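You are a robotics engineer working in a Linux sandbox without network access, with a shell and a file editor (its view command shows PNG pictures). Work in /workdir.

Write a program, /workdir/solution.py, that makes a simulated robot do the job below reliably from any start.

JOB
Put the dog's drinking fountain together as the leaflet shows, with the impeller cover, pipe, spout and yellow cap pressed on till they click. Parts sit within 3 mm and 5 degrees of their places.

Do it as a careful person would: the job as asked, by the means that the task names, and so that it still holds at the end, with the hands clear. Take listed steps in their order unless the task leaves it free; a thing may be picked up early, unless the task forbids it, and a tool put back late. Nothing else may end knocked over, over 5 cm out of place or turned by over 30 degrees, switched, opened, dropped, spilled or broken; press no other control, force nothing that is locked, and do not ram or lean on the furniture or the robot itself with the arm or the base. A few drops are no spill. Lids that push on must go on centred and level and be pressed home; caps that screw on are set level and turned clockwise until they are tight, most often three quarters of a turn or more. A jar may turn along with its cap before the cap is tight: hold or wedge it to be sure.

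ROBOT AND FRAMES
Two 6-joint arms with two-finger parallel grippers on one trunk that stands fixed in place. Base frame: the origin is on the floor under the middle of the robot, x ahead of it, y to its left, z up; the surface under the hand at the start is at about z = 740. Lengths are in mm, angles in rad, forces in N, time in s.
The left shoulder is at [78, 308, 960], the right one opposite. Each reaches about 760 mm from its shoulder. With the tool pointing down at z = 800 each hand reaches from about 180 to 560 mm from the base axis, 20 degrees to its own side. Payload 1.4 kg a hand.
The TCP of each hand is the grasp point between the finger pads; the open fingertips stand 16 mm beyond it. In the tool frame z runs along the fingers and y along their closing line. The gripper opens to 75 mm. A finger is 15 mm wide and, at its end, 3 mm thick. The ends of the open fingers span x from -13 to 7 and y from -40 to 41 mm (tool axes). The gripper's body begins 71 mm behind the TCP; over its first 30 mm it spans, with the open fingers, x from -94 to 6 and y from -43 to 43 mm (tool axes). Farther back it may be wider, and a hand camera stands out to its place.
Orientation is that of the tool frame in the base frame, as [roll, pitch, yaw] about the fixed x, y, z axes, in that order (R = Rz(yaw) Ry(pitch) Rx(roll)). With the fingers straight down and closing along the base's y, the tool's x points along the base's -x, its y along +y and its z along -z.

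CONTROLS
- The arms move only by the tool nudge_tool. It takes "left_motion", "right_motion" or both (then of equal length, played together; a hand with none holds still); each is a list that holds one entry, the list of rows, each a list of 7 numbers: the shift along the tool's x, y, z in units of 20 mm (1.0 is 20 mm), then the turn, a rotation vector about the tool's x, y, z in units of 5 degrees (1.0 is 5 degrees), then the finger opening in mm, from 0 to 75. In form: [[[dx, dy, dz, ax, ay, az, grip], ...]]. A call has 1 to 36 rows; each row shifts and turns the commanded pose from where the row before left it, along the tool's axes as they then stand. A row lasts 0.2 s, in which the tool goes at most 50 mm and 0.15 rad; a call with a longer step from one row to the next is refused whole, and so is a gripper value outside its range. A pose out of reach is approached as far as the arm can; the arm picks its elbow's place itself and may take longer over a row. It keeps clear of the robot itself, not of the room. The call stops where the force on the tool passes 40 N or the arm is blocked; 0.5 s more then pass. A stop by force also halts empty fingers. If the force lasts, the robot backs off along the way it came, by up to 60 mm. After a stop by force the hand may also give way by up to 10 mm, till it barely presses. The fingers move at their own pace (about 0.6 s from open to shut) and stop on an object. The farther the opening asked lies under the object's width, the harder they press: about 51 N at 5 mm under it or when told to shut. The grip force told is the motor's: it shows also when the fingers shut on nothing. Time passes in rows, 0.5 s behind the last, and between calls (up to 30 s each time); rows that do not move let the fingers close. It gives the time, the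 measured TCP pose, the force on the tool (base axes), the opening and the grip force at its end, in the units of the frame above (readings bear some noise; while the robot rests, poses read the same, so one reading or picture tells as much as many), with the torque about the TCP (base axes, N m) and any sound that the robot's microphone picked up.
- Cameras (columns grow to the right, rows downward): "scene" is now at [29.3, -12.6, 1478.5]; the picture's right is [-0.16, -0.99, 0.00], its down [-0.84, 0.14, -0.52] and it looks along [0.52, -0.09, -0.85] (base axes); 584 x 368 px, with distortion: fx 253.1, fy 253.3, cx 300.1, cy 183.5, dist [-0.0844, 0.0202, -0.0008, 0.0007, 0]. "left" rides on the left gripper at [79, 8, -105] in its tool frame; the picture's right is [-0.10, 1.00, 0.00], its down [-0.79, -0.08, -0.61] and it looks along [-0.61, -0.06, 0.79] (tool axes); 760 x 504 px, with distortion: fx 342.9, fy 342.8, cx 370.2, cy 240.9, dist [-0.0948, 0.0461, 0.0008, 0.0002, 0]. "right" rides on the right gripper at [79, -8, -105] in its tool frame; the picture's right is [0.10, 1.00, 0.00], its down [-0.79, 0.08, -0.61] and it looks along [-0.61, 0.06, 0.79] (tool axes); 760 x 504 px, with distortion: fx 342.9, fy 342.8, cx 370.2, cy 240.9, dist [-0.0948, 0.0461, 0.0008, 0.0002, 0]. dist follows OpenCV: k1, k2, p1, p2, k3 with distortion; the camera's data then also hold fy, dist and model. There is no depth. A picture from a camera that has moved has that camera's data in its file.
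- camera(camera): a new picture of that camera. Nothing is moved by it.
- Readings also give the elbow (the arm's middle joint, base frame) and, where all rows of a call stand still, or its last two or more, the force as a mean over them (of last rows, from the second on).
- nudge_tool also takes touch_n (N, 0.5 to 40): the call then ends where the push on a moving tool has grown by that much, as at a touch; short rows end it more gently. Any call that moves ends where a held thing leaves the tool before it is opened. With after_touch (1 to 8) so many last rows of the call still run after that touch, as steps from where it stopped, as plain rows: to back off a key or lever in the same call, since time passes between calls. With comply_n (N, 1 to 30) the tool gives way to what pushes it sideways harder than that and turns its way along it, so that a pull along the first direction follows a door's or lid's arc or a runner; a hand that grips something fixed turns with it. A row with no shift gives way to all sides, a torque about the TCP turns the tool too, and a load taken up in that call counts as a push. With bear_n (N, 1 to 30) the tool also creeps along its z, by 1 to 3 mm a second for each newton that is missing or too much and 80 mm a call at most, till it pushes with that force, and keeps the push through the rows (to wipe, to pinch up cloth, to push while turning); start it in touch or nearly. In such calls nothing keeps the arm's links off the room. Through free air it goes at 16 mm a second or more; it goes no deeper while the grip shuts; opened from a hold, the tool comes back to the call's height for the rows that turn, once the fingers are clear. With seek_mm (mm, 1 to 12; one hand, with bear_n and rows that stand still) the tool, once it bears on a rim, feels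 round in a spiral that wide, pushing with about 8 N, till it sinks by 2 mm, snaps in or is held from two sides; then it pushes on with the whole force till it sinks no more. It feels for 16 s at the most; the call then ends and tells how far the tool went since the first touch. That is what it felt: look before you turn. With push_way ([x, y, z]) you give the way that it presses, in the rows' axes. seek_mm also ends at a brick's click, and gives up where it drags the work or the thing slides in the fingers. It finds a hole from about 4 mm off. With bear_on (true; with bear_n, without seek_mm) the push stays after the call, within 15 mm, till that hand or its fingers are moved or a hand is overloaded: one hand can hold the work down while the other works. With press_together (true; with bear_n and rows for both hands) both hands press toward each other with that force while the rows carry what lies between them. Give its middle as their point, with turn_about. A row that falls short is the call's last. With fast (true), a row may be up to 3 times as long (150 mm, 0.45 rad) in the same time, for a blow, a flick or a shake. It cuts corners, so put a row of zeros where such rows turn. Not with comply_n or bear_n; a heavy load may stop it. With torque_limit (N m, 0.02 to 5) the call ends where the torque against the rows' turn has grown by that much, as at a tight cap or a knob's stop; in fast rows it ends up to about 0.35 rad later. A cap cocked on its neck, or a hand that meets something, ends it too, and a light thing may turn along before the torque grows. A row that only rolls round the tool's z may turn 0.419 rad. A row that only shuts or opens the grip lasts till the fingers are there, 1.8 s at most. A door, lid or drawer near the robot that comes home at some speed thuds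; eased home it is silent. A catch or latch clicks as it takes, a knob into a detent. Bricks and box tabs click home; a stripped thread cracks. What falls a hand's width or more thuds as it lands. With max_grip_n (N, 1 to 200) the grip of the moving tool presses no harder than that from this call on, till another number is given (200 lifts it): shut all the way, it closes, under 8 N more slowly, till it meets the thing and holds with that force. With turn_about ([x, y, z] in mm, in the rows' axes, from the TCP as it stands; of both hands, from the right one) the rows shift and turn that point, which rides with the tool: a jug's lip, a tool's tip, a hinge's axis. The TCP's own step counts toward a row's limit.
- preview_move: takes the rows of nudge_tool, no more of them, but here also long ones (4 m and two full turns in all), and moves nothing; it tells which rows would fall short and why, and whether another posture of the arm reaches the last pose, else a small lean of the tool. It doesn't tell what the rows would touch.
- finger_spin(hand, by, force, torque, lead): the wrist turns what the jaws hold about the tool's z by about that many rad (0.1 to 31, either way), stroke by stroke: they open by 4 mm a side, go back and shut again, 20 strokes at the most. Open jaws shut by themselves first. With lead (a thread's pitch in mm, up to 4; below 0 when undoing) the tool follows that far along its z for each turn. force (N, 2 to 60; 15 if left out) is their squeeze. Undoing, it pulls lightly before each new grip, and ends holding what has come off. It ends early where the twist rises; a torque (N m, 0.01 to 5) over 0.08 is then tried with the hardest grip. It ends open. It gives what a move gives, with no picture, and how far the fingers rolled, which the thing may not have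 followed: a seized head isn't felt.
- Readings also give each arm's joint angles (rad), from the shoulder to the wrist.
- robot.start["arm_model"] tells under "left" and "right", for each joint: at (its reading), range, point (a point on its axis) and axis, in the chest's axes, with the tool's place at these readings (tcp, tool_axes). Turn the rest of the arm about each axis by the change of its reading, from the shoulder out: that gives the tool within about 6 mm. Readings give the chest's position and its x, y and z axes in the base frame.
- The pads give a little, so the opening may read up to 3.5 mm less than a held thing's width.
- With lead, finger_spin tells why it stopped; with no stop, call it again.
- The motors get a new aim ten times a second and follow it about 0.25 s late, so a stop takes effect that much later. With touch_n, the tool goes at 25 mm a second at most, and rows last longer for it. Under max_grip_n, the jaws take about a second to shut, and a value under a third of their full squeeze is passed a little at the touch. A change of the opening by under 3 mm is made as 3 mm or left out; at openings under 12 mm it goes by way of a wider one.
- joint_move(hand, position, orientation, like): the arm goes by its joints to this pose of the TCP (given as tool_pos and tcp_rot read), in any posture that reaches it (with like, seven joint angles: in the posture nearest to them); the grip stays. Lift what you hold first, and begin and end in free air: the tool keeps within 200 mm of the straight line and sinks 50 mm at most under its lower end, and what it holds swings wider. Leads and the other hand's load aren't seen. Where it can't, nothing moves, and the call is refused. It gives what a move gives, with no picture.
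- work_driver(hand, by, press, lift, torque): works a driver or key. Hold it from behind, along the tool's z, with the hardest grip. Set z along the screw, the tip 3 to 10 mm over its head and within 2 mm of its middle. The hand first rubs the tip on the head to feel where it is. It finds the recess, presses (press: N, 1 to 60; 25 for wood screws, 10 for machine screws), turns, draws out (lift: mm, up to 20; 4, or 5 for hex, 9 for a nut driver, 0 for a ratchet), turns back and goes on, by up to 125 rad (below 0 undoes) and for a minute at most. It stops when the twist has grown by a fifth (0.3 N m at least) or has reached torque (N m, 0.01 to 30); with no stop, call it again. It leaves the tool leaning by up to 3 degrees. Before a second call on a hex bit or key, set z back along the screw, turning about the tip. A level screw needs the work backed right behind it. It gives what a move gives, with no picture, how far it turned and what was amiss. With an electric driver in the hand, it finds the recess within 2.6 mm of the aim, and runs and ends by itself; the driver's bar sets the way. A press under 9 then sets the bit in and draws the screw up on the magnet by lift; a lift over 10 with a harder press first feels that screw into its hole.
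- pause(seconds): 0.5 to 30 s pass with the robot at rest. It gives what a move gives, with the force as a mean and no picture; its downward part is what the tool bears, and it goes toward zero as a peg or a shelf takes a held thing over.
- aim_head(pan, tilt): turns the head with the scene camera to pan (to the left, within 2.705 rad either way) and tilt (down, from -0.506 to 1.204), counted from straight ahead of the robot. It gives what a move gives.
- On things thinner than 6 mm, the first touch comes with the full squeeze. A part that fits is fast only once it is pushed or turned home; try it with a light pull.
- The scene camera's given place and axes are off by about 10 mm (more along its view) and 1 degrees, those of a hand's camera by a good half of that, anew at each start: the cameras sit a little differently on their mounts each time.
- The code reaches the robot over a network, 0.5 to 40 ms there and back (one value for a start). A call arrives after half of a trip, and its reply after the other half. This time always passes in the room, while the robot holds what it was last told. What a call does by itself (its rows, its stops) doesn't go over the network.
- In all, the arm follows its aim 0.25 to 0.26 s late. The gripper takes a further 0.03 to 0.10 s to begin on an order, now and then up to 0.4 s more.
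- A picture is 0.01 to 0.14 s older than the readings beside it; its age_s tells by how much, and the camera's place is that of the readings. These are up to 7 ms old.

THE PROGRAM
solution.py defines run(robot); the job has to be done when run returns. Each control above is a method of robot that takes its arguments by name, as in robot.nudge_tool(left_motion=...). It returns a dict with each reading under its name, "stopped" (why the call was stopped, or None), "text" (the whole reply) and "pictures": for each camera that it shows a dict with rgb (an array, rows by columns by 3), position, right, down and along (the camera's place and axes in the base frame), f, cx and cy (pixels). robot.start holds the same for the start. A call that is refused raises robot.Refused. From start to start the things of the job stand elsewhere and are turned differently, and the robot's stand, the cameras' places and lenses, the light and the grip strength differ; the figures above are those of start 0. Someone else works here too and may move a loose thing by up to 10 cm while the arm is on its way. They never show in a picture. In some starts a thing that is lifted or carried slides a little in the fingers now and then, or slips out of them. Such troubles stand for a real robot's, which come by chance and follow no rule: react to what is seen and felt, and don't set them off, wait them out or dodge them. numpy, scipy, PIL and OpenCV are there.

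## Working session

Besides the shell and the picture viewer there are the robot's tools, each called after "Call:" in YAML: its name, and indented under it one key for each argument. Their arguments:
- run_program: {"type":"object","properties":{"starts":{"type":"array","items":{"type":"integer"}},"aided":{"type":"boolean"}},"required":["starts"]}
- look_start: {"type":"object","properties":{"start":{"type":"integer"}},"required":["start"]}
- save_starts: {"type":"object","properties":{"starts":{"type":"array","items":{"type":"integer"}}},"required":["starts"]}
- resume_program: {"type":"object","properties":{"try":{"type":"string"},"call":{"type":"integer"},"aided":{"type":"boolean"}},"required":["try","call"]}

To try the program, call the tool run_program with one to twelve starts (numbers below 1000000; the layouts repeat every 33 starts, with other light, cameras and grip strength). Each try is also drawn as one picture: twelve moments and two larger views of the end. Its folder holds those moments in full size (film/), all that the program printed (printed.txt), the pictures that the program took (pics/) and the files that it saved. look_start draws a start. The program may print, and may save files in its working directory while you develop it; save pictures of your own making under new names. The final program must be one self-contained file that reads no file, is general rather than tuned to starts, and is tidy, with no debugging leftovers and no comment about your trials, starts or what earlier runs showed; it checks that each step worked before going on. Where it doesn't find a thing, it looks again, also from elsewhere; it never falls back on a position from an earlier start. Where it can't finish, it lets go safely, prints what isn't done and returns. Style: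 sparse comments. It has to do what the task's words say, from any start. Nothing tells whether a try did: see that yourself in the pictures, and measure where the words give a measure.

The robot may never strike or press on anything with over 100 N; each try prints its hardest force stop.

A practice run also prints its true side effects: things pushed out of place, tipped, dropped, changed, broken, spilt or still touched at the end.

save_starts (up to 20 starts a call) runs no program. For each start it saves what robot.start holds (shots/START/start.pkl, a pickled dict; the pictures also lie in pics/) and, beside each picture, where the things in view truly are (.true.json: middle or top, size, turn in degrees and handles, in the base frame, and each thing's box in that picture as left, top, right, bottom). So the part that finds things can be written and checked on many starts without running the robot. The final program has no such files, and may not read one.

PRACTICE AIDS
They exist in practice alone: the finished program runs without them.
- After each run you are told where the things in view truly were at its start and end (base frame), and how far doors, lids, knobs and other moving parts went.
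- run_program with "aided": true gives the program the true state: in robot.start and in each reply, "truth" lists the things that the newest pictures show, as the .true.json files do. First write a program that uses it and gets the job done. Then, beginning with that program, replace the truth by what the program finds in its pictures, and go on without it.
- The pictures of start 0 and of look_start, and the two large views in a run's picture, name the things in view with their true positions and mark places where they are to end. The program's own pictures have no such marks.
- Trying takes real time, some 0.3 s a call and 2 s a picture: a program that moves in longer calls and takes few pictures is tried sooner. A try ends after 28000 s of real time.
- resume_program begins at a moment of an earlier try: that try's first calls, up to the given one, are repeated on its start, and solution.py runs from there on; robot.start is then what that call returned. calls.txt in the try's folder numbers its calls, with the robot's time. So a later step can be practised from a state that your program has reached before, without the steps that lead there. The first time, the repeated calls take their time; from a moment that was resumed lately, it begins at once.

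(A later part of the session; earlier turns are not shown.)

```bash
cd /workdir && cat src/e_world.py src/f_scene.py
```

```text
# ---------------------------------------------------------------- where things are

TABLE = 740.


def doubt(T, sideways, along, lean, spin=.001, pivot=None):
    """Covariance of a pose, by spreads across and along its z; the turns are about the pivot."""
    R = block_diag(T[:3, :3], T[:3, :3])
    A = lever(T[:3, 3] - pivot) @ R if pivot is not None else R
    return A @ np.diag([sideways, sideways, along, lean, lean, spin]) ** 2 @ A.T


class Tracker:
    """One Kalman filter over the errors of the arms, the cameras and the things."""

    def __init__(self):
        self.P, self.nodes = np.zeros((0, 0)), []

    def add(self, node, prior):
        node.slot = slice(len(self.P), len(self.P) + len(prior))
        self.P = block_diag(self.P, prior)
        self.nodes.append(node)

    def fade(self, slot, keep, fresh):
        self.P[slot] *= keep
        self.P[:, slot] *= keep
        self.P[slot, slot] += fresh

    def update(self, H, information, pull):
        PH = self.P @ H.T
        K = PH @ np.linalg.inv(np.eye(len(H)) + information @ H @ PH)
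        self.P -= K @ information @ PH.T
        self.P = (self.P + self.P.T) / 2
        for node in self.nodes:
            node.correct(K[node.slot] @ pull)


class Tool:
    """Where a hand truly is: its readings, corrected by joint offsets, a shift and a drifting rest."""
    OFFSETS = np.array([.45, .4, .4, 2, 1.5, 2.4]) * DEG
    DRIFT = np.array([.8, .8, .8, .33 * DEG, .33 * DEG, .17 * DEG])

    def __init__(self, tracker, chain, q):
        self.tracker, self.chain, self.q = tracker, chain, q
        self.rest = chain.ik(pointing([400, chain.base[1], TABLE + 60], 0, 0))[0]
        self.x = np.zeros(15)
        tracker.add(self, np.diag(np.r_[self.OFFSETS, 2, 2, 4, self.DRIFT]) ** 2)
        self.correct(0)

    def correct(self, dx):
        self.x += dx
        offsets = self.x[:6]
        self.extra = self.x[9:].copy()
        self.extra[:3] += self.x[6:9] + (self.chain.fk(self.rest) - self.chain.fk(self.rest + offsets))[:3, 3]
        self.T = self.truly(self.q)
        self.G = np.hstack([self.chain.jacobian(self.q + offsets), np.eye(6, 3), np.eye(6)])
        self.G[:3, :6] -= self.chain.jacobian(self.rest + offsets)[:3]

    def truly(self, q):
        return nudged(self.chain.fk(q + self.x[:6]), self.extra)

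    def moved(self, q):
        d = between(self.chain.fk(self.q), self.chain.fk(q))
        keep = np.exp(-(norm(d[:3]) + 200 * norm(d[3:]) + 2) / 300)
        self.tracker.fade(slice(self.slot.stop - 6, self.slot.stop), keep, (1 - keep ** 2) * np.diag(self.DRIFT) ** 2)
        self.q = q
        self.x[9:] *= keep
        self.correct(0)

    def sensitivity(self):
        G = np.zeros((6, len(self.tracker.P)))
        G[:, self.slot] = self.G
        return G

    def joints(self, T):
        """Readings at which the hand truly stands at T (one or many), and the room left in the joints."""
        T = T.copy()
        T[..., :3, :3] = rod(-self.extra[3:]) @ T[..., :3, :3]
        T[..., :3, 3] -= self.extra[:3]
        return self.chain.ik(T, self.x[:6])


class Body:
    """A thing or a camera, placed in the room or on a parent. The seventh error is that of its apparent size."""

    def __init__(self, tracker, shape=None):
        self.tracker, self.shape = tracker, shape
        self.parent, self.local, self.size = None, None, 0.
        self.seen, self.missed = 0., 0
        self.carried = self.clicked = self.home = False
        tracker.add(self, np.diag([0] * 6 + [.002 + .1 / shape.reach if shape else 0]) ** 2)
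        self.place = slice(self.slot.start, self.slot.stop - 1)

    @property
    def T(self):
        return self.parent.T @ self.local if self.parent else self.local

    @property
    def centre(self):
        return app(self.T, self.shape.middle)

    @property
    def seated(self):
        return isinstance(self.parent, Body)

    def axes(self):
        R = self.parent.T[:3, :3] if self.parent else np.eye(3)
        return block_diag(R, R)

    def put(self, T, prior, parent=None):
        self.parent, self.local, self.missed = parent, inv(parent.T) @ T if parent else T, 0
        self.loosen(prior, 0.)

    def loosen(self, prior, keep=1.):
        self.tracker.fade(self.place, keep, self.axes().T @ prior @ self.axes())

    def correct(self, dx):
        self.size += dx[6]
        if self.local is not None:
            self.local = nudged(self.local, dx[:6])

    def sensitivity(self):
        G = np.zeros((6, len(self.tracker.P)))
        G[:, self.place] = self.axes()
        return G + lever(self.T[:3, 3] - self.parent.T[:3, 3]) @ self.parent.sensitivity() if self.parent else G

    def against(self, other):
        """How the errors move this body as seen from the other."""
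        return self.sensitivity() - lever(self.T[:3, 3] - other.T[:3, 3]) @ other.sensitivity()

    def covariance(self, other):
        H = self.against(other)
        return H @ self.tracker.P @ H.T

    def tie(self, T, spread):
        """Takes in that the body's parent holds it at T."""
        information = np.linalg.inv(spread)
        self.tracker.update(self.against(self.parent), information, information @ between(self.T, T))
        self.home = True

    def apparent(self, camera):
        """The pose in which it should appear to the camera, and how that depends on the errors."""
        H, ray = self.against(camera), self.centre - camera.T[:3, 3]
        H[:3, self.slot.stop - 1] = ray
        return shift(*self.size * ray) @ self.T, H

    def absorb(self, fit, camera, loose):
        """Takes a fit in. If it is too far from what was expected, the body has moved by about loose."""
        guess, H = self.apparent(camera)
        L = lever(guess[:3, 3] - self.centre)
        along = np.outer(fit.ray, fit.ray)
        floor = L @ block_diag((.05 + .0007 * fit.range) ** 2 * np.eye(3) + (.003 * fit.range) ** 2 * along,
                               (.003 + .15 / self.shape.reach) ** 2 * np.eye(3)) @ L.T
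        soften = np.linalg.inv(np.eye(6) + fit.information @ floor)
        information = soften @ fit.information
        pull = soften @ (fit.pull + fit.information @ between(guess, fit.T))
        S = H @ self.tracker.P @ H.T
        move = S @ np.linalg.solve(np.eye(6) + information @ S, pull)
        surprise = move @ np.linalg.solve(S + 1e-3 * floor, move)
        if surprise > 16:
            self.loosen(loose * min(surprise / 60, 1))
        self.tracker.update(H, information, pull)
        self.seen, self.missed = fit.score, 0
        return surprise


class Shot:
    """A hand camera's picture with the readings beside it."""

    def __init__(self, hand, picture, q, width):
        self.hand, self.picture, self.q, self.width = hand, picture, q, width


class Scene:
    """What is known of the table, and the ways to learn it from pictures."""
    CELL = 4.
    CORNER = np.array([200., -760.])
    GRID = CORNER + CELL * np.indices((140, 350)).transpose(1, 2, 0)
    LIKELY, SURE = .3, .42

    def __init__(self, arms, pictures):
        self.tracker = Tracker()
        self.tools, self.cameras, self.white = {}, {}, {}
        for hand, arm in arms.items():
            view = View(pictures[hand])
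            view.T = inv(arm.pose) @ view.T
            fit = Fit(view, Fingers(arm.width), np.eye(4), doubt(np.eye(4), 5, 5, .01, .01, view.T[:3, 3]))
            tool = self.tools[hand] = Tool(self.tracker, arm.chain, arm.q)
            T = tool.T @ inv(fit.T) @ view.T
            self.cameras[hand] = Body(self.tracker)
            self.cameras[hand].put(T, doubt(T, .3, .6, .005, .003, tool.T[:3, 3]), tool)
        self.basin, self.boards = Body(self.tracker, BASIN), []
        self.parts = [Body(self.tracker, shape) for shape in
                      (MOTOR, IMPELLER, COVER, RING, PIPE, PLATE, FILTER, FILTER, DISH, SPOUT, CAP)]
        self.firm = self.leaflet = None

    def bodies(self):
        return [body for body in (self.basin, *self.boards, *self.parts) if body.local is not None]

    def floor(self, xy):
        z = np.full(np.shape(xy)[:-1], TABLE)
        for board in self.boards:
            z[(abs((xy - board.T[:2, 3]) @ board.T[:2, :2]) < BOARD.half).all(-1)] = TABLE + BOARD.height
        if self.basin.local is not None:
            decks = [8.] + [DECKS[part.shape] for part in self.parts if part.seated and part.shape in DECKS]
            z[norm(xy - self.basin.T[:2, 3]) < BASIN.radius] = TABLE + max(decks)
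        return z

    def in_basin(self, part):
        return norm(part.centre[:2] - self.basin.T[:2, 3]) < BASIN.radius

    def view(self, shot):
        view, tool = View(shot.picture, self.white[shot.hand]), self.tools[shot.hand]
        tool.moved(shot.q)
        view.T, view.hand, view.width = self.cameras[shot.hand].T, shot.hand, shot.width
        view.cover(app(tool.T, hand_blocks(shot.width)[:-2]), 3)
        return view

    def fit(self, view, body, T, prior):
        in_front, shapes = None, [body.shape]
        if body.parent is self.tools[view.hand]:
            back = inv(body.parent.T)
            if body.shape.wall:
                shapes = [Squashed(body.shape, inv(back @ T), min((view.width + pad) / 14.2, 1)) for pad in (2.1, 2.5, 2.9)]

            def in_front(X):
                X = app(back, X)
                return (X[:, 0] > 7) | (abs(X[:, 1]) < view.width / 2 - 1.5)
        others = [other for other in self.bodies() if other is not body and other.shape is not BOARD]
        by_colour = .25 if body.parent and body.shape in (MOTOR, IMPELLER, COVER, PIPE) else .6
        return max((Fit(view, shape, T, prior, others, in_front, by_colour) for shape in shapes), key=lambda fit: fit.score)

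    def looseness(self, body):
        """How a body moves when it moves unnoticed."""
        if body.shape in (BASIN, BOARD):
            return doubt(body.T, 4, .05, .001, .02 * (body.shape is BOARD) + .001)
        spin = .05 if body.shape is PLATE else .001
        if body.home:
            return doubt(body.T, .3, .3, .003, spin)
        if body.seated:
            return doubt(body.T, 1, 3, .03, spin)
        if body.parent:
            return doubt(body.T, 1.5, 4, .08, spin, body.parent.T[:3, 3])
        return doubt(body.T, 4, 1.5, .06, spin)

    def observe(self, view, bodies=None):
        """Fits the bodies that the view should show, and counts it against those that it doesn't."""
        camera = self.cameras[view.hand]
        for body in self.bodies() if bodies is None else bodies:
            view.T = camera.T
            if not view.faces(body.centre, body.shape.reach):
                continue
            T, loose = body.apparent(camera)[0], self.looseness(body)
            prior = body.covariance(camera) + doubt(T, .4, .4, .3 / body.shape.reach)
            fit = self.fit(view, body, T, prior + .02 * loose)
            if fit.count < 16 or fit.share < .2:
                continue
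            if fit.score < .8 * max(body.seen, .5):
                fit = max(fit, self.fit(view, body, T, prior + loose), key=lambda f: f.score - .05 * (f is not fit))
            if fit.score > self.LIKELY:
                body.absorb(fit, camera, loose)
            elif fit.share > .5 or body is self.basin and fit.count > 80:
                body.missed += 1
        view.T = camera.T

    def paint(self, shots, colours, z):
        """Maps over the table of how much these colours show at height z."""
        X = np.dstack([self.GRID, np.full(self.GRID.shape[:2], z)])
        total, count = 0, .3
        for shot in shots:
            view = self.view(shot)
            if 'sky' not in colours:
                view.cover(app(self.basin.T, BASIN.drum())[None], 1)
            i, shown = view.index(view.project(X))[0], view.shows(X)
            weight = shown * (400 / norm(X - view.T[:3, 3])) ** 2
            total = total + weight * np.array([view.maps[CHANNEL[colour]].ravel()[i] / 255 for colour in colours])
            count = count + weight
        return total / count

    def balance(self, shots):
        """Takes each camera's white from the bright part of the table."""
        X = np.dstack([self.GRID, np.full(self.GRID.shape[:2], TABLE)])[30:110:2, 60:-60:2].reshape(-1, 3)
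        for hand in HANDS:
            views = [View(shot.picture) for shot in shots if shot.hand == hand]
            rgb = np.vstack([view.image.reshape(-1, 3)[view.index(view.project(X[view.shows(X)]))[0]] for view in views])
            low, high = np.percentile(rgb.min(1), [65, 92])
            self.white[hand] = np.median(rgb[(rgb.min(1) >= low) & (rgb.min(1) <= high)], 0)

    def find_basin(self, shots):
        sky = ndimage.gaussian_filter(self.paint(shots, ['sky'], TABLE + 50)[0], 45 / self.CELL)
        T = BASIN.resting(self.GRID[np.unravel_index(sky.argmax(), sky.shape)], TABLE)
        self.basin.put(T, doubt(T, 25, .05, .001))
        self.basin.seen = 0.
        for shot in sorted(shots, key=lambda shot: -Outline(self.view(shot), BASIN, T).count):
            self.observe(self.view(shot), [self.basin])
        return self.basin.seen > self.LIKELY

    def follow_basin(self, view):
        """Searches round about for a basin that is not where it was."""
        T = self.basin.T
        fits = [self.fit(view, self.basin, shift(x, y, 0) @ T, doubt(T, 20, .5, .003))
                for x in range(-90, 91, 45) for y in range(-90, 91, 45)]
        fit = max(fits, key=lambda fit: fit.score * (fit.count > 60))
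        if fit.score > self.SURE and fit.count > 60:
            self.basin.put(BASIN.resting(fit.T[:2, 3], TABLE, T[:3, :3]), doubt(T, 4, .05, .001))
            self.observe(view)

    def find_boards(self, shots):
        wood, bare = self.paint(shots, ['wood', 'table'], TABLE + BOARD.height / 2)
        around, yaws, scores = self.CELL * (np.indices((101, 101)).T - 50)[..., ::-1], np.arange(-90, 90, 3) * DEG, []
        for yaw in yaws:
            out = (abs(around @ turn(2, yaw)[:2, :2]) - BOARD.half).max(-1)
            kernel = np.clip(-out / 4, -1, 1) * np.where(abs(out) < 20, 1, .2 * (out < 0))
            scores.append(cv2.filter2D(wood, -1, kernel / kernel.clip(0).sum(), borderType=cv2.BORDER_CONSTANT))
        scores = np.array(scores)
        while scores.max() > .3:
            k, i, j = np.unravel_index(scores.argmax(), scores.shape)
            scores[:, norm(self.GRID - self.GRID[i, j]) < 240] = 0
            T = shift(*self.GRID[i, j], TABLE) @ turn(2, yaws[k])
            self.boards.append(Body(self.tracker, BOARD))
            self.boards[-1].put(T, doubt(T, 4, .05, .001, .03))
        covered = (self.floor(self.GRID) > TABLE) | (norm(self.GRID - self.basin.T[:2, 3]) < 125)
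        labels = ndimage.label(ndimage.binary_erosion((bare > .6) | ndimage.binary_dilation(covered, iterations=4),
                                                      iterations=9))[0]
        self.firm = np.isin(labels, labels[covered & (labels > 0)]) & (self.GRID[..., 0] < self.basin.T[0, 3] + 60)
        for shot in shots:
            self.observe(self.view(shot))

    def find_leaflet(self, shots):
        start = shift(*self.basin.T[:3, 3])
        views = sorted(map(self.view, shots), key=lambda view: -Outline(view, LEAFLET, start @ shift(170, 0, 0)).count)[:3]
        best = self.LIKELY
        for x in range(110, 270, 40):
            for y in range(-120, 121, 60):
                T, scores = start @ shift(x, y, 0), []
                for view, spread in zip(views, (22, 5, 5)):
                    fit = Fit(view, LEAFLET, T, doubt(T, spread, 1, .01, .04), [self.basin])
                    T = fit.T
                    scores.append(fit.score)
                    if fit.score < .7 * best:
                        break
                if sum(scores) / 3 > best:
                    best, self.leaflet = sum(scores) / 3, aligned(shift(0, 0, TABLE - T[2, 3]) @ T)

    def sweep(self, view, shape, R, wanted):
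        """How well the view shows the shape, turned by R, resting on each half cell that is wanted."""
        scores = np.zeros([2 * n for n in wanted.shape], np.float32)
        offsets = self.CELL / 2 * np.indices((20, 20)).reshape(2, -1).T
        colours = list({channel for channel in shape.lathes[0].paint if channel})
        for i, j in np.argwhere(wanted.reshape(-1, 10, wanted.shape[1] // 10, 10).any((1, 3))) * 10:
            xy = self.GRID[i, j] + offsets
            places, middle = np.c_[xy, self.floor(xy)], np.r_[xy.mean(0), TABLE + 5]
            pixels = view.index(view.project(places + shape.middle))[0][view.shows(places + shape.middle)]
            if norm(middle - view.T[:3, 3]) > 680 or not len(pixels) or \
                    min(view.maps[channel].ravel()[pixels].max() for channel in colours) < 90:
                continue
            line = Outline(view, shape, shape.resting(middle[:2], middle[2], R), in_front=lambda X: True)
            if line.share > .5:
                keep = np.random.default_rng(0).permutation(len(line.X))[:90]
                edges, paint = line.match(view.project(np.float32(line.X[keep] + (places - middle)[:, None])), keep)
                scores[2 * i:2 * i + 20, 2 * j:2 * j + 20] = (edges * (.15 + paint)).reshape(20, 20)
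        return ndimage.maximum_filter(scores, 5)

    def attitudes(self, shape, odd):
        """Turns in which the shape may rest on a level surface: upright, or else the odd ones."""
        if not odd:
            return [np.eye(3)]
        lying = [(turn(2, yaw) @ turn(1, shape.lying))[:3, :3] for yaw in np.arange(12) * np.pi / 6]
        return lying * (shape not in (PLATE, DISH)) + [DOWN] * (shape not in (PIPE, RING))

    def guesses(self, shape, xy, odd):
        """Poses with covariances that a part near xy may have, also where it rides on a board's edge."""
        found = []
        for R in self.attitudes(shape, odd):
            lying = abs(R[2, 2]) < .5
            for yaw in np.arange(6) * np.pi / 6 if shape is PLATE else [0]:
                T = shape.resting(xy, self.floor(xy), R @ turn(2, yaw)[:3, :3])
                lean = .17 if lying else min(.04, 1 / shape.radius)
                found.append((T, doubt(T, 3, 3, lean, .2 if shape is PLATE else .001, app(T, shape.middle))))
                for board in self.boards * (not lying):
                    local = (xy - board.T[:2, 3]) @ board.T[:2, :2]
                    out = abs(local) - BOARD.half
                    if -7 < out.max() < shape.radius - 3:
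                        way = unit(board.T[:3, :2] @ (np.sign(local) * np.clip(out - out.max() + 6, 0, 6)))
                        angle = np.arcsin(min(BOARD.height / (shape.radius + max(out.max(), 2)), .6))
                        T = shape.resting(xy, TABLE, rod(np.cross(UP, way) * angle) @ T[:3, :3])
                        found.append((T, doubt(T, 3, 2, angle / 3, .2 if shape is PLATE else .001, app(T, shape.middle))))
        return found

    def judge(self, part, xy, views, odd):
        """The best of those poses by the views that show the place best: score, pose, covariance."""
        X = np.r_[xy, TABLE + 15] + 15 * np.vstack([np.eye(3), -np.eye(3)])
        hidden = [BASIN.hides(app(inv(self.basin.T), view.T[:3, 3]), app(inv(self.basin.T), X), 1) for view in views]
        quality = [(view.shows(X) & ~h).mean() ** 2 / norm(X[0] - view.T[:3, 3]) for view, h in zip(views, hidden)]
        views = [views[i] for i in np.argsort(quality)[::-1][:3] if quality[i] > .45 * max(quality)]
        usual = [Outline(view, part.shape, part.shape.resting(xy, self.floor(xy))).total for view in views]
        best = 0, None, None
        for T, prior in self.guesses(part.shape, xy, odd):
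            scores, spread = [], prior
            for view, total in zip(views, usual):
                fit = self.fit(view, part, T, spread)
                richness = min((fit.total + 3) / (total + 3), 1.3) ** .4
                scores.append(fit.score * richness * min(fit.share / .5, 1) - .004 * fit.surprise)
                if np.mean(scores) < .75 * best[0]:
                    break
                if fit.score:
                    T = fit.T
                    spread = np.linalg.inv(np.linalg.inv(spread) + fit.information / 6) + doubt(T, 1.5, 1.5, .01)
            if scores and np.mean(scores) > best[0]:
                best = np.mean(scores), T, prior
        return best

    def settle(self, part, view, least=LIKELY):
        """Decides by a near view how a loose part rests, searching round about if it has moved; tells if it is seen."""
        xy, tracked = part.centre[:2], 0 if part.missed else part.seen
        if tracked and self.in_basin(part):
            return True
        score, T, prior = max((self.judge(part, xy, [view], odd) for odd in (False, True)), key=lambda found: found[0])
        if max(score, tracked) < self.SURE:
            if not self.find(part, [view], norm(self.GRID - xy) < 150, max(least, tracked)):
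                return tracked > 0
        elif part.missed or score > tracked + .02 and T[:3, 2] @ part.T[:3, 2] < np.cos(8 * DEG):
            part.put(T, prior)
        else:
            return True
        self.observe(view, [part])
        return True

    def free(self, part):
        """Cells in which no other thing stands; the basin counts as open once the part has been carried."""
        cells = np.ones(self.GRID.shape[:2], bool)
        if self.leaflet is not None:
            local = (self.GRID - self.leaflet[:2, 3]) @ self.leaflet[:2, :2]
            cells = (local[..., 0] < 0) | (abs(local[..., 1]) > 215 + local[..., 0])
        for other in self.bodies():
            if other is not part and other.shape is not BOARD and other.parent is None:
                distance = norm(self.GRID - other.centre[:2])
                cells &= (distance > other.shape.radius + .4 * part.shape.radius) | \
                    (other is self.basin and part.carried) & (distance < 88 - .4 * part.shape.radius)
        return cells

    def find(self, part, views, wanted, least=LIKELY):
        """Searches these views for a loose part among the wanted cells."""
        wanted, best = wanted & self.free(part), (0, None, None)
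        fine = wanted.repeat(2, 0).repeat(2, 1)
        for odd in (False, True):
            turns = self.attitudes(part.shape, odd)[::-2]
            scores = np.max([np.sort([self.sweep(view, part.shape, R, wanted) for view in views], 0)[-3:].mean(0)
                             for R in turns], 0)
            scores = ndimage.gaussian_filter(scores, 1) * fine
            top = scores.max()
            for _ in range(4):
                i, j = np.unravel_index(scores.argmax(), scores.shape)
                if scores[i, j] <= .7 * top:
                    break
                xy = self.CORNER + self.CELL / 2 * np.array([i, j])
                for trial in (False, True):
                    score, T, prior = self.judge(part, xy, views, trial)
                    score += .3 * (scores[i, j] - top) - .04 * trial
                    best = max(best, (score, T, prior), key=lambda found: found[0])
                    if score > self.SURE + .1:
                        break
                scores[max(i - 10, 0):i + 11, max(j - 10, 0):j + 11] = 0
            if best[0] > self.SURE:
                break
        if best[0] > least:
            part.put(*best[1:])
            part.seen = best[0]
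        return best[0] > least

    def near_boards(self, margin):
        out = [(abs((self.GRID - board.T[:2, 3]) @ board.T[:2, :2]) - BOARD.half).max(-1) for board in self.boards]
        return np.min(out, 0) < margin if len(out) == 2 else np.ones(self.GRID.shape[:2], bool)

    def survey(self, shots, parts, margin):
        views = [self.view(shot) for shot in shots]
        order = (RING, SPOUT, CAP, FILTER, DISH, PLATE, MOTOR, COVER, IMPELLER, PIPE)
        for part in sorted(parts, key=lambda part: order.index(part.shape)):
            self.find(part, views, self.near_boards(margin / 2 if part.shape is PIPE else margin))
        doubtful = [part for part in parts if part.local is None or part.seen < self.SURE]
        for shot in shots:
            self.observe(self.view(shot))
        return doubtful
```

```bash
cd /workdir && cat src/g_plan.py
```

```text
# ---------------------------------------------------------------- planning

class Step:
    """How a part goes on: onto which host, how high on it, over what stroke, and how hard it is held.

    top is the radius and height at which fingertips can press on it; short is how far above its seat it is let go."""

    def __init__(self, host, height, stroke, force, top, clicks=False, short=0.):
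        self.host, self.height, self.stroke, self.force = host, height, stroke, force
        self.top, self.clicks, self.short = top, clicks, short


STEPS = {
    MOTOR: Step(BASIN, 8., 9, 40, (15.5, 23.7)),
    IMPELLER: Step(MOTOR, 10., 18, 20, (3, 28)),
    COVER: Step(MOTOR, 24.3, 16, 50, (9.5, 19), clicks=True),
    RING: Step(COVER, -.5, 19, 7, (21, 24), short=5.),
    PIPE: Step(COVER, 19., 12, 50, (5.8, 77), clicks=True),
    PLATE: Step(BASIN, 66., 62, 50, (19, 3.8)),
    FILTER: Step(PLATE, 3.8, 6, 25, (16, 18)),
    DISH: Step(BASIN, 86., 42, 50, (22, 8.2)),
    SPOUT: Step(PIPE, 64.7, 12, 50, (9, 19.8), clicks=True),
    CAP: Step(SPOUT, 20., 8, 50, (3, 16), clicks=True),
}


class Move:
    """One pick and one set-down: the hand, its pose on the part, and the spot unless it is the part's seat."""

    def __init__(self, cost=np.inf, hand=None, grasp=None, spot=None):
        self.cost, self.hand, self.grasp, self.spot = cost, hand, grasp, spot

    def __lt__(self, other):
        return self.cost < other.cost


class Planner:
    SPINS = np.array([turn(2, a) for a in np.arange(24) * np.pi / 12])
    LEANS = np.array([0, 7, 14, 21, 28, 35, 42, 49, -10, -20, -30]) * DEG
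    ODD_LEANS = np.outer([42, 49, 56, 63, 75, 90, 105, 120, 135, 143, 151], [1, -1]).ravel() * DEG
    RELAY = 1.2

    def __init__(self, scene):
        self.scene = scene

    @staticmethod
    def opening(shape, gap):
        return min(2 * (shape.grip[0] + gap), 75)

    @staticmethod
    def grasp(shape, lean, depth=None):
        """The tool's pose on a part, leaning by so much from its axis, with the pads on its band."""
        _, low, high = shape.grip
        R = turn(1, -lean)[:3, :3] @ DOWN
        depth = depth or min((high - low) / 2, 8)
        tips = [R[2] @ [x, 0, depth] for x in (-6, 7)]
        z = low - min(tips) if abs(lean) < 65 * DEG else min((low + high) / 2, shape.height - 3.5 - max(tips))
        return frame(R, UP * z + R @ [0, shape.wall, depth - TIP])

    def clearance(self, T, width, skip=None):
        """By how much the hand keeps its least margins at T, and by how much it misses comfortable ones."""
        points = hand_points(round(width))
        X = app(T, points)
        gap = np.minimum(X[:, 2] - TABLE, 25)
        if self.scene.leaflet is not None:
            gap = np.minimum(gap, LEAFLET.distance(app(inv(self.scene.leaflet), X)) - 9)
        for body in self.scene.bodies():
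            near = norm(X - body.centre) < body.shape.reach + 15
            near &= X[:, 2] < body.centre[2] + min(body.shape.reach, 60) + 15
            if body is not skip and near.any():
                gap[near] = np.minimum(gap[near], body.shape.distance(app(inv(body.T), X[near])))
        far = norm(points - [0, 0, TIP]).clip(0, 130)
        return (gap - 1.2 - .03 * far).min(), (1 + .1 * far - gap).max().clip(0)

    def best(self, hand, T, grasp, width, rise, skip=None):
        """The cheapest turn of a grasp about the axis of a part at T: cost and grasp."""
        tool = self.scene.tools[hand]
        grasps = turn(2, np.arctan2(T[2, 1], T[2, 0])) @ self.SPINS @ grasp
        poses = T @ grasps
        q, room = tool.joints(poses)
        room = np.minimum(room, tool.joints(shift(0, 0, rise) @ poses)[1] + .02)
        costs = 8 * (.16 - room).clip(0) + 1.2 * abs(q[:, 4] - np.pi / 2) + .2 * abs(q[:, 5]) ** 2 + abs(poses[:, 2, 1])
        costs[(room < .04) | (poses[:, 2, 2] > -.5)] = np.inf
        found = np.inf, None
        for k in np.argsort(costs):
            if costs[k] >= found[0]:
                break
            clear, tight = self.clearance(poses[k], width, skip)
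            cost = costs[k] + .12 * tight + 2 * max(-clear, 0)
            if cost < found[0] and clear > -1.5:
                found = cost, grasps[k]
        return found

    def host(self, part):
        return next(body for body in self.scene.bodies() if body.shape is STEPS[part.shape].host)

    def seat(self, part):
        """Where the part belongs."""
        host, x = self.host(part), 0.
        if part.shape is FILTER:
            taken = [other.local[0, 3] for other in self.scene.parts if other.parent is host and other is not part]
            x = -np.sign(taken[0]) * SEAT_OFFSET if taken else SEAT_OFFSET
        return aligned(host.T @ shift(x, 0, STEPS[part.shape].height))

    def setting(self, hand, part, spot, grasp):
        """Cost and grasp for setting a part down on a spot, or on its seat."""
        step = STEPS[part.shape]
        T, rise = (shift(0, 0, step.short) @ self.seat(part), step.stroke + 14) if spot is None else (spot, 25)
        cost, turned = self.best(hand, T, grasp, self.opening(part.shape, 4), rise, part)
        return cost + 1.5 * (spot is None and step.clicks) * (np.pi - tilt(grasp)), turned

    def leg(self, part, grasps, goals, known):
        """The best move from where the part is to one of the goals (cost, spot); known keeps each grasp's best goal."""
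        best = Move()
        for k, (cost, hand, grasp) in enumerate(grasps):
            if cost < best.cost and goals:
                taking, turned = self.best(hand, part.T, grasp, self.opening(part.shape, 6), 35)
                if cost + taking < best.cost:
                    if k not in known:
                        known[k] = min(Move(extra + self.setting(hand, part, spot, grasp)[0], spot=spot) for extra, spot in goals)
                    best = min(best, Move(cost + taking + known[k].cost, hand, turned, known[k].spot))
        return best

    def first_leg(self, part, grasps, goals, stops):
        """The first move toward a goal: straight there, or by way of a stop (how it will rest, and goals that lead there)."""
        known, here, between_goals = {}, part.local, []
        direct = self.leg(part, grasps, goals, known)
        if direct.cost < self.RELAY + .4:
            return direct
        for part.local, ways in stops:
            rest = self.RELAY + self.leg(part, grasps, goals, known).cost
            between_goals += [(rest + extra, spot) for extra, spot in ways if rest < direct.cost]
        part.local = here
        return min(direct, self.leg(part, grasps, between_goals, {}))

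    def spots(self, part, reach):
        """Free level places, best first, for arms that each want it within some reach."""
        scene, radius = self.scene, part.shape.radius
        xy = scene.GRID[::3, ::3][scene.firm[::3, ::3]]
        ring = part.shape.drum()[:16, :2] / radius
        floor, inner = scene.floor(xy), scene.floor(xy[:, None] + ring * (min(radius, 30) + 10))
        level = (inner == floor[:, None]).all(1) & (scene.floor(xy[:, None] + ring * (radius + 8)).max(1) == floor)
        room = np.min([norm(xy - other.centre[:2]) - other.shape.radius - radius for other in scene.bodies()
                       if other is not part and other.shape is not BOARD], 0)
        cost = (60 - room).clip(0) * .6 + .01 * norm(xy - scene.basin.T[:2, 3])
        for hand, (near, far) in reach.items():
            distance = norm(xy - scene.tools[hand].chain.base)
            cost += (distance - far).clip(0) + (near - distance).clip(0)
        cost[~level | (room < 14)] = np.inf
        while np.isfinite(cost).any():
            yield xy[cost.argmin()]
            cost[norm(xy - xy[cost.argmin()]) < 45] = np.inf

    def plan(self, part):
        """The next move for a loose part: to its seat, to where the other arm reaches, or more upright."""
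        if tilt(part.T) > 40 * DEG:
            return self.righting(part)
        shape = part.shape
        grasps = [(max(lean, -1.5 * lean), hand, self.grasp(shape, lean)) for hand in HANDS for lean in self.LEANS]
        spots = [shape.resting(xy, self.scene.floor(xy))
                 for xy in islice(self.spots(part, {hand: (250, 440) for hand in HANDS}), 5)]
        return self.first_leg(part, grasps, [(0, None)], [(spot, [(0, spot)]) for spot in spots])

    def nearest(self, part):
        return min(HANDS, key=lambda hand: norm(part.T[:2, 3] - self.scene.tools[hand].chain.base))

    def refuge(self, hand, part):
        """A spot on which the hand can set its load down, upright or else as it hangs."""
        for R in (np.eye(3), part.T[:3, :3]):
            for xy in islice(self.spots(part, {hand: (280, 420)}), 8):
                spot = part.shape.resting(xy, self.scene.floor(xy), R)
                if self.setting(hand, part, spot, inv(part.local))[1] is not None:
                    return spot
        raise Trouble('there is no room to set it down')

    def righting(self, part):
        """A move that sets a fallen part upright, or lays it so that the next can; let go askew, it tips the rest of the way."""
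        shape, hand, profile = part.shape, self.nearest(part), part.shape.lathes[0].a
        grasps = [(cost, hand, self.grasp(shape, lean, depth)) for cost, depth in ((0, 4.5), (1, 1.5)) for lean in self.ODD_LEANS]
        places, yaws = list(islice(self.spots(part, {hand: (330, 410)}), 3)), np.arange(12) * np.pi / 6
        slack = .5 * np.arctan2(profile[profile[:, 1] < 1, 0].max(), shape.height / 2)

        def spot(xy, yaw, angle):
            return shape.resting(xy, self.scene.floor(xy), (turn(2, yaw) @ turn(1, angle))[:3, :3])
        goals = [(f, spot(xy, yaw, f * slack)) for xy in places for f in (0, .5, 1) for yaw in yaws[:12 if f else 1]]
        stops = [(spot(xy, yaw, shape.lying), [(f, spot(xy, yaw, shape.lying + f * 20 * DEG)) for f in (0, .5, 1)])
                 for xy in places[:2] for yaw in yaws]
        return self.first_leg(part, grasps, goals, stops)

    def raised(self, hand, T, z):
        """Joint angles that put the hand about over T at height z, drawn in or leant as far as need be."""
        tool = self.scene.tools[hand]
        inward = unit(np.r_[tool.chain.base - T[:2, 3], 0])
        q, room = tool.joints(np.array([shift(*(inward * d + UP * (z - T[2, 3]))) @ T for d in range(0, 140, 7)]))
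        free = np.flatnonzero(room > .02)
        q = q[free[0] if len(free) else room.argmax()]
        return q.clip(tool.chain.limits[:, 0] + .02, tool.chain.limits[:, 1] - .02)

    def route(self, hand, T, load=None):
        """Joint angles that lead over everything on the table, to above T."""
        tool, bodies = self.scene.tools[hand], self.scene.bodies()
        top = max([TABLE + 92] + [app(body.T, body.shape.drum())[:, 2].max() for body in bodies
                                  if body.shape is not BOARD and body is not load])
        points = np.vstack([hand_points(75), *([app(load.local, load.shape.drum())] if load else [])])
        z = top + 28 - min((points @ pose[2, :3]).min() for pose in (tool.T, T))
        first, last = self.raised(hand, tool.T, max(z, tool.T[2, 3])), self.raised(hand, T, max(z, T[2, 3]))
        path = list(np.linspace(first, last, 2 + int(abs(last - first)[1:3].max() / .3)))
        for i, q in enumerate(path[1:-1], 1):
            pose = tool.truly(q)
            path[i] = self.raised(hand, pose, max(pose[2, 3], top + 28 - (points @ pose[2, :3]).min()))
        return path
```

```bash
cd /workdir && cat src/h_job.py; cat dev/z_debug.py; cat dev/build.sh
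```

```text
# ---------------------------------------------------------------- the job

class Hands:
    """Moving and looking with one hand at a time."""
    VIEWPOINTS = {'right': [(260, -160, 5), (400, -110, 5), (460, -400, 5), (270, -430, 5)],
                  'left': [(270, 130, 5), (400, 50, 12), (460, 230, 5), (270, 330, 5)]}
    TOURS = [(0, 0, 0), (45, -45, 0), (-20, 55, .35), (60, 30, -.35)]

    def __init__(self, robot):
        self.link = Link(robot)
        self.arms = {hand: Arm(self.link, hand) for hand in HANDS}
        self.scene = Scene(self.arms, robot.start['pictures'])
        self.planner = Planner(self.scene)
        self.hand, self.load, self.tours = None, None, 0

    @property
    def arm(self):
        return self.arms[self.hand]

    @property
    def tool(self):
        return self.scene.tools[self.hand]

    def follow(self, path, step=40., free=True):
        try:
            self.arm.move(path, step, free)
        finally:
            self.tool.moved(self.arm.q)

    def slide(self, T, step=20., free=True):
        """Takes the hand straight to T."""
        d = between(self.tool.T, T)
        n = int(norm(d[:3]) / 20) + 1
        q, room = self.tool.joints(np.array([nudged(self.tool.T, d * (i + 1) / n) for i in range(n)]))
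        if room.min() < -.04:
            raise Trouble('it is out of reach')
        self.follow(list(q), step, free)

    def rise(self, by, step=14.):
        self.follow([self.planner.raised(self.hand, self.tool.T, self.tool.T[2, 3] + by * f) for f in (.5, 1)], step)

    def travel(self, T):
        """Takes the hand over everything to above T."""
        path = self.planner.route(self.hand, T, self.load)
        if not self.arm.synced:
            self.follow(path[:1])
            self.arm.sync()
        self.follow(path)

    def viewpoint(self, x, y, lean, heading=0.):
        away = np.array([x, y]) - self.arm.chain.base
        return pointing([x, y, TABLE + 245], .6 * np.arctan2(away[1], away[0]) + heading, lean * DEG)

    def withdraw(self):
        self.travel(self.viewpoint(250, np.sign(self.arm.chain.base[1]) * 420, 5))

    def use(self, hand):
        if self.hand not in (None, hand):
            self.withdraw()
        self.hand = hand

    def shoot(self):
        return Shot(self.hand, self.link.picture(self.hand), self.arm.q, self.arm.width)

    def look(self):
        view = self.scene.view(self.shoot())
        self.scene.observe(view)
        if self.scene.basin.missed:
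            self.scene.follow_basin(view)
        return view

    def tour(self):
        """Pictures of the whole table, from other places each time."""
        shots, (dx, dy, heading) = [], self.TOURS[self.tours % len(self.TOURS)]
        self.tours += 1
        for hand, points in self.VIEWPOINTS.items():
            self.use(hand)
            self.arm.grip = 0.
            for x, y, lean in points:
                self.travel(self.viewpoint(x + dx, y + dy, lean, heading))
                shots.append(self.shoot())
        return shots

    def catch_up(self):
        for hand, arm in self.arms.items():
            self.scene.tools[hand].moved(arm.q)

    def survey(self):
        scene = self.scene
        shots = [Shot(hand, self.link.robot.start['pictures'][hand], arm.q, arm.width) for hand, arm in self.arms.items()]
        for _ in self.TOURS:
            shots += self.tour()
            scene.balance(shots)
            if scene.find_basin(shots):
                break
        else:
            raise Trouble('the basin is not to be seen')
        scene.find_boards(shots)
        scene.find_leaflet(shots)
        doubtful = scene.survey(shots, scene.parts, 130)
        self.catch_up()
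        if doubtful:
            scene.survey(shots + self.tour(), doubtful, 130)
            self.catch_up()

    def search(self, part):
        self.scene.survey(self.tour(), [part], 400)
        self.catch_up()
        if part.local is None:
            raise Trouble('it is not to be seen')


class Job(Hands):
    """Picks the parts up and puts them on, checking each."""
    FORCES = (7, 12, 17, 22, 27, 32)

    def inspect(self, part):
        """Looks at a loose part from near by, and makes sure how it and its neighbours rest."""
        view = self.look()
        if not self.scene.settle(part, view):
            part.local = None
            raise Trouble('it is not where it was')
        for other in self.scene.parts:
            if other.missed and other.local is not None and not other.parent and norm(other.centre - part.centre) < 200:
                self.scene.settle(other, view, Scene.SURE + .05)

    def approach(self, part):
        """Brings an open hand over a loose part; returns the move once a near look has borne it out."""
        move = self.planner.plan(part)
        for _ in range(5):
            before = part.T
            self.use(move.hand or self.planner.nearest(part))
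            self.arm.grip = self.planner.opening(part.shape, 6)
            above = part.T @ move.grasp if move.hand else self.viewpoint(*part.centre[:2], 10)
            self.travel(above)
            self.inspect(part)
            move = self.planner.plan(part)
            if norm(between(before, part.T)[:3]) < 12 and move.hand in (self.hand, None):
                break
        if move.hand != self.hand:
            raise Trouble('there is no way to take it')
        if norm(between(above, part.T @ move.grasp)[3:]) > .3:
            self.travel(part.T @ move.grasp)
        return move

    def pick(self, part):
        """Takes a loose part up; returns the spot that it is to go to, or None for its seat."""
        move = self.approach(part)
        way = part.T[:3, 2] if tilt(part.T) < 40 * DEG else UP
        height = min(part.shape.height - part.shape.grip[1] + 8, 35) if way is not UP else part.shape.radius + 12
        self.slide(shift(*way * height) @ part.T @ move.grasp, 30)
        for _ in range(3):
            self.look()
            if part.missed:
                raise Trouble('it has moved')
            if norm(between(self.tool.T, part.T @ move.grasp)[:3]) < 1.5:
                break
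            self.slide(part.T @ move.grasp, 12)
        self.arm.fingers(0, STEPS[part.shape].force)
        self.take(part)
        self.rise(22, 12)
        self.check_load()
        return move.spot

    def take(self, part):
        """Notes the part as held: the pads have centred it and set its axis square to the closing line."""
        shape, T = part.shape, inv(self.tool.T) @ part.T
        band = UP * np.mean(shape.grip[1:])
        at = app(T, band)
        at[1] = np.sign(at[1]) * shape.wall
        T = aligned(T, unit(T[:3, 2] * [1, 0, 1]))
        T = self.tool.T @ shift(*at - app(T, band)) @ T
        A = lever(T[:3, 3] - app(T, band)) @ block_diag(*[self.tool.T[:3, :3]] * 2)
        prior = A @ np.diag([1, 1, 1, .02, .03, .01] if shape.wall else [.8, .3, .8, .01, .025, .01]) ** 2 @ A.T
        part.put(T, prior + doubt(T, 0, 0, 0, .04 * (shape is PLATE)), self.tool)
        self.load, part.carried = part, True

    def holds(self):
        return self.arm.width > self.load.shape.grip[0] * .5

    def check_load(self):
        """Makes sure that the load is still held, and how."""
        part = self.load
        if not self.holds():
            raise Trouble('it slipped from the fingers')
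        view = self.look()
        if part.missed:
            part.loosen(4 * self.scene.looseness(part))
            self.scene.observe(view, [part])

    def release(self, parent):
        part = self.load
        self.arm.fingers(self.planner.opening(part.shape, 4), 50)
        self.tool.moved(self.arm.q)
        part.put(part.T, doubt(part.T, 1.2, 1.5 + STEPS[part.shape].short, .02, .02 * (part.shape is PLATE) + .001), parent)
        self.load = None
        self.rise(part.shape.height - part.shape.grip[1] + 6)

    def goal(self, spot):
        """The hand's pose, by height, that brings the load over a spot or over its seat."""
        part = self.load
        grasp = self.planner.setting(self.hand, part, spot, inv(part.local))[1]
        if grasp is None:
            return None
        spin = grasp @ part.local

        def pose(height):
            return shift(0, 0, height) @ (self.planner.seat(part) if spot is None else spot) @ spin @ inv(part.local)
        return pose

    def park(self, spot=None):
        """Sets the load down on the table: on this spot if it can, else on another."""
        part = self.load
        goal = spot is not None and self.goal(spot) or self.goal(self.planner.refuge(self.hand, part))
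        if not goal:
            raise Trouble('there is no way to set it down')
        self.travel(goal(25))
        self.slide(goal(14), 25)
        self.check_load()
        self.slide(goal(-2), 6, False)
        self.arm.relax()
        self.release(None)
        self.rise(50, 30)
        self.inspect(part)

    def offset(self, part):
        """How far a part is to the side of its seat, and above it."""
        d = between(self.planner.seat(part), part.T)
        return norm(d[:2]), d[2]

    def engaged(self, part):
        side, gap = self.offset(part)
        return side < 3.5 and -4 < gap < STEPS[part.shape].stroke - 2

    def in_place(self, part):
        side, gap = self.offset(part)
        return (side < 2.5 and -3 < gap < 2.5 - .7 * tilt(part.T) * part.shape.radius
                and (part.clicked or not STEPS[part.shape].clicks))

    def press(self, part, T, gap):
        """Lowers the hand to T and pushes, harder and harder, till the part is home; stops early on a rim."""
        step, heard = STEPS[part.shape], self.link.snaps
        try:
            self.slide(shift(0, 0, -1.5) @ T, 6, False)
            for force in self.FORCES[:1] if step.short else self.FORCES:
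                left = self.tool.T[2, 3] - T[2, 3]
                if (self.link.snaps > heard if step.clicks else left < gap) or force > 12 and left > step.stroke - 2:
                    break
                self.arm.push(self.tool.joints(T)[0], -force * UP)
                self.tool.moved(self.arm.q)
            self.arm.relax()
            self.tool.moved(self.arm.q)
        finally:
            part.clicked |= self.link.snaps > heard
            host = self.planner.host(part)
            host.loosen(.1 * self.scene.looseness(host))

    def hover(self, goal, height):
        """Comes down to this height over the seat, looking and correcting on the way."""
        for k, extra in enumerate((11, 5, 0, 0, 0)):
            self.slide(goal(height + extra), 10 if k else 25)
            self.check_load()
            if not extra and self.offset(self.load)[0] < .9:
                break

    def install(self):
        """Brings the load onto its seat and lets go of it there."""
        part, step = self.load, STEPS[self.load.shape]
        goal = self.goal(None)
        if not goal:
            return self.park()
        if part.shape.radius > 50:
            self.travel(shift(0, 110 * np.sign(self.tool.T[1, 3] - goal(0)[1, 3]), 0) @ goal(step.stroke))
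            self.check_load()
        self.travel(goal(step.stroke + 14))
        self.check_load()
        for _ in range(4):
            goal = self.goal(None)
            if not goal or part.missed:
                break
            self.hover(goal, step.stroke + 3)
            if step.stroke > 30:
                self.slide(goal(step.stroke - 12), 6, False)
                self.check_load()
                if not self.engaged(part):
                    continue
            self.press(part, goal(step.short), .6)
            part.loosen(.2 * self.scene.looseness(part))
            self.check_load()
            if self.engaged(part) or part.clicked:
                self.release(self.planner.host(part))
                return self.look()
        self.park()

    def tamp(self, part):
        """Presses a part that is on its seat home with the fingertips."""
        (radius, height), R = STEPS[part.shape].top, self.tool.T[:3, :3]
        tip = R @ [.5 - np.clip(60 * R[2, 0], -6.5, 6.5), 0, TIP]
        self.arm.grip = 2. * radius
        for above in (12, 5):
            self.slide(frame(R, app(part.T, UP * (height + above)) - tip), 12)
            self.look()
        self.press(part, frame(R, app(part.T, UP * height) - tip - UP * self.offset(part)[1]), -2)
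        self.rise(20)
        part.loosen(.5 * self.scene.looseness(part))
        self.look()

    def recover(self, part):
        """Gets the hand clear after trouble, and looks for a part that has left it."""
        self.tool.moved(self.arm.q)
        dropped = self.load and not self.holds()
        if dropped:
            self.load, xy = None, part.centre[:2]
            part.put(part.shape.resting(xy, self.scene.floor(xy)), doubt(part.T, 5, 3, .05))
            part.missed = 1
            self.arm.grip = self.planner.opening(part.shape, 6)
            self.link.call('pause', seconds=1.5)
        self.rise(30)
        if part.local is not None and not part.parent:
            self.travel(self.tool.T)
            self.inspect(part)

    def assemble(self, part):
        """Goes on till the part is seen in its place."""
        reason = 'it does not go home'
        for _ in range(14):
            try:
                if part.local is None:
                    self.search(part)
                if self.load or not part.seated:
                    spot = None if self.load else self.pick(part)
                    if spot is None and part.local[2, 2] < 0:
                        self.install()
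                    else:
                        self.park(spot)
                elif self.engaged(part) and not part.missed:
                    self.tamp(part)
                else:
                    part.put(part.T, self.scene.looseness(part))
            except Trouble as trouble:
                reason = str(trouble)
                with suppress(Trouble):
                    self.recover(part)
            if part.seated and not part.missed and self.in_place(part):
                T = aligned(frame(part.T[:3, :3], self.planner.seat(part)[:3, 3]))
                return part.tie(T, doubt(T, .6, .4, .005, 1))
        raise Trouble(f'{part.shape.name}: {reason}')

    def finish(self):
        """Lets go of whatever is still held and draws the hand back."""
        if self.load:
            with suppress(Trouble):
                self.park()
        if self.load:
            with suppress(Trouble):
                self.slide(shift(0, 0, self.scene.floor(self.load.centre[:2]) - self.load.T[2, 3]) @ self.tool.T, 6, False)
            self.release(None)
        self.withdraw()

    def run(self):
        left = list(self.scene.parts)
        try:
            self.survey()
            while left:
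                self.assemble(left[0])
                left.pop(0)
        except Trouble as trouble:
            print(f'Stopped ({trouble}). Not put on:', ', '.join(part.shape.name for part in left))
        with suppress(Trouble):
            self.finish()


def run(robot):
    Job(robot).run()


# ================================================================ DEV ONLY
import pickle as _pk, time as _tm, traceback as _tb, sys as _sys, os as _os
cv2.setNumThreads(1)
np.set_printoptions(suppress=True, precision=1, linewidth=220)
_LOG = []; _OUT = [None]; _JOB = [None]
_N = {'fountain basin': BASIN, 'pump motor': MOTOR, 'pump impeller': IMPELLER, 'impeller cover': COVER, 'foam ring': RING, 'riser pipe': PIPE, 'filter plate': PLATE, 'carbon filter': FILTER, 'drinking dish': DISH, 'dome spout': SPOUT, 'spout cap': CAP}
def _say(*a):
    print(*a, file=_OUT[0], flush=True)
class _Rec:
    def __init__(s, robot):
        s.robot = robot; s.start = robot.start; s.Refused = robot.Refused; s.n = 0; s.truth = None
        _LOG.append(('start', {}, s.strip(robot.start)))
    def strip(s, r):
        r = dict(r); r['pictures'] = {k: {a: b for a, b in v.items() if a != 'rgb'} for k, v in (r.get('pictures') or {}).items()}; return r
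    def __getattr__(s, name):
        def f(**kw):
            s.n += 1
            try: r = getattr(s.robot, name)(**kw)
            except s.Refused as e: _say('  REFUSED', e); raise
            j = _JOB[0]; e = s.strip(r)
            if j: e['_aim'] = {h: a.aim.copy() for h, a in j.arms.items()}; e['_sag'] = {h: a.sag.copy() for h, a in j.arms.items()}
            _LOG.append((name, kw, e)); s.truth = r.get('truth')
            odd = {k: v for k, v in r.items() if not k.startswith(('left', 'right', 'chest', 'head')) and k not in ('text', 'pictures', 'truth', 'time_s', 'arm_model') and v}
            if odd: _say('  #%d' % s.n, odd)
            return r
        return f
def _wrap(cls, name, after=None, before=None):
    f = getattr(cls, name)
    def g(self, *a, **k):
        if before: before(self, *a)
        r = f(self, *a, **k)
        if after: after(self, r, *a)
        return r
    setattr(cls, name, g)
def _now(): return '#%d t%.0f' % (_JOB[0].link.robot.n, _JOB[0].link.reading['time_s'])
def _true(body):
    th = _JOB[0].link.robot.truth
    th = th.get('things', []) if isinstance(th, dict) else th or []
    c = [t for t in th if _N.get(t['name']) is body.shape]
    return min(c, key=lambda t: norm(body.centre - t['centre'])) if c else None
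def _desc(b):
    if b.local is None: return b.shape.name + ' none'
    t = _true(b)
    return '%s %s t%.1f s%.2f%s' % (b.shape.name.split()[-1], b.centre, tilt(b.T) / DEG, b.seen, ' MISS%d' % b.missed if b.missed else '') + (' true%s t%d' % (t['centre'] - b.centre, t['tilt']) if t else '')
_CUR = [None]; _ABS = []; _FIT = {}
_Z = {MOTOR: 22, IMPELLER: 32.5, COVER: 48, RING: 44, PIPE: 90, PLATE: 78, FILTER: 79, DISH: 99, SPOUT: 130, CAP: 144}
def _trueoff(p):
    a, b = _true(p), _true(_JOB[0].scene.basin)
    return a and b and 'r%.0f z%.0f t%d' % (abs(norm(np.subtract(a['centre'], b['centre'])[:2]) - 52 * (p.shape is FILTER)), a['centre'][2] - 740 - _Z[p.shape], a['tilt'])
_wrap(Body, 'absorb', lambda s, r, fit, *a: _FIT.__setitem__(s, '%.0f/%.0f' % (100 * fit.support, 100 * fit.colour)))
_wrap(Body, 'absorb', lambda s, r, fit, *a: _ABS.append('%s%.0f%s' % (s.shape.name.split()[-1][:3], 100 * fit.score, '!%d' % r if r > 16 else '')))
def _looked(s, v):
    _LOG[-1][2]['_state'] = dict(hand=s.hand, cam=v.T, tool=s.tool.T, width=v.width, white=s.scene.white[s.hand], bodies=[(b.shape.name, b.T, b.size, 'held' if b is s.load else 'seated' if b.parent else 'loose', b.missed) for b in s.scene.bodies()])
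    p = _CUR[0]; o = _desc(p) if p is not None else ''
    if p is not None and p.local is not None and p.parent is not None and norm(p.centre[:2] - s.scene.basin.T[:2, 3]) < 70:
        h = s.planner.host(p); o += ' seat%s' % between(s.planner.seat(p), p.T)[:3]
        a, b = _true(p), _true(h)
        if a and b: o += ' relerr%s' % (np.array(a['centre']) - b['centre'] - p.centre + h.centre)
    _say('  look', _now(), 'w%.1f' % s.arm.width, o, '|', ' '.join(_ABS), *['-' + b.shape.name.split()[-1][:3] for b in s.scene.bodies() if b.missed]); _ABS.clear()
_wrap(Hands, 'look', _looked, lambda s: _ABS.clear())
_wrap(Job, 'assemble', None, lambda s, p: (_CUR.__setitem__(0, p), _say('==', p.shape.name, _now())))
_wrap(Hands, 'survey', lambda s, r: _say('survey', _now(), 'cpu %.0f' % _tm.process_time(), '; '.join(_desc(b) for b in [s.scene.basin] + s.scene.parts), [t.x[:6] / DEG for t in s.scene.tools.values()]))
_wrap(Planner, 'plan', lambda s, m, p: _say(' plan', m.hand, 'cost %.1f' % m.cost, m.hand and 'lean %.0f' % np.degrees(np.arccos(-m.grasp[2, 2])), 'seat' if m.spot is None else m.spot[:3, 3]))
_wrap(Scene, 'find', lambda s, r, p, *a: _CUR[0] is not None and _say(' find', _desc(p)))
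_wrap(Scene, 'settle', lambda s, r, p, *a: _say(' settle', _desc(p)))
def _state(s):
    T = s.tool.truly(s.arm.q); p = s.load
    return '%s F%s' % (_now(), s.arm.read('ft_force')) + (' w%.1f off%s tilt%.1f' % (s.arm.width, between(s.planner.seat(p), T @ p.local)[:3], tilt(T @ p.local) / DEG) if p is not None and norm(p.centre[:2] - s.scene.basin.T[:2, 3]) < 70 else '')
_wrap(Hands, 'slide', lambda s, r, T, step=0, free=True: free or _say('  slid', _state(s), 'miss', between(T, s.tool.T)[:3]))
_wrap(Arm, 'push', lambda s, r, q, f: _say('  push', f, _state(_JOB[0])))
_wrap(Arm, 'relax', lambda s, r: _say('  relax', _state(_JOB[0])))
_wrap(Trouble, '__init__', lambda s, r, *a: _say(' TROUBLE', *a, _JOB[0] and _now()))
_wrap(Hands, 'tour', None, lambda s: _say(' tour', _now()))
_wrap(Job, 'tamp', None, lambda s, p: _say(' TAMP', _now()))
_wrap(Job, 'park', None, lambda s, *a: _say(' park', _now(), *[x[:3, 3] for x in a if x is not None]))
_wrap(Job, 'take', lambda s, r, p: _say(' took', _now(), 'w%.1f' % s.arm.width))
_wrap(Job, 'release', None, lambda s, p: _say(' release', _now()))
_wrap(Body, 'tie', None, lambda p, *a: _say(' OK', _now(), _desc(p), between(_JOB[0].planner.seat(p), p.T)[:3], _FIT.get(p), 'TRUE', _trueoff(p)))
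_wrap(Scene, 'follow_basin', lambda s, r, v: _say(' BASIN', _desc(s.basin)))
_init = Job.__init__
def _init2(s, robot): _init(s, robot); _JOB[0] = s
Job.__init__ = _init2
_run = run
def run(robot):
    _OUT[0] = open(_os.environ.get('DEVLOG', 'log.txt'), 'w')
    try: _run(_Rec(robot))
    except Exception as e:
        _say(_tb.format_exc()); print('ERR', repr(e)[:100], _CUR[0] and _CUR[0].shape.name)
    finally:
        if 'DEVLOG' not in _os.environ: _pk.dump(_LOG, open('calls.pkl', 'wb'))
        _say('end cpu %.0f' % _tm.process_time(), _JOB[0] and _now())
#!/bin/bash
# build.sh [final]
cd /workdir; cat src/[a-z]_*.py > solution.py; [ "$1" = final ] || cat dev/z_debug.py $EXTRA >> solution.py; python3 -m py_compile solution.py && wc -l solution.py
```

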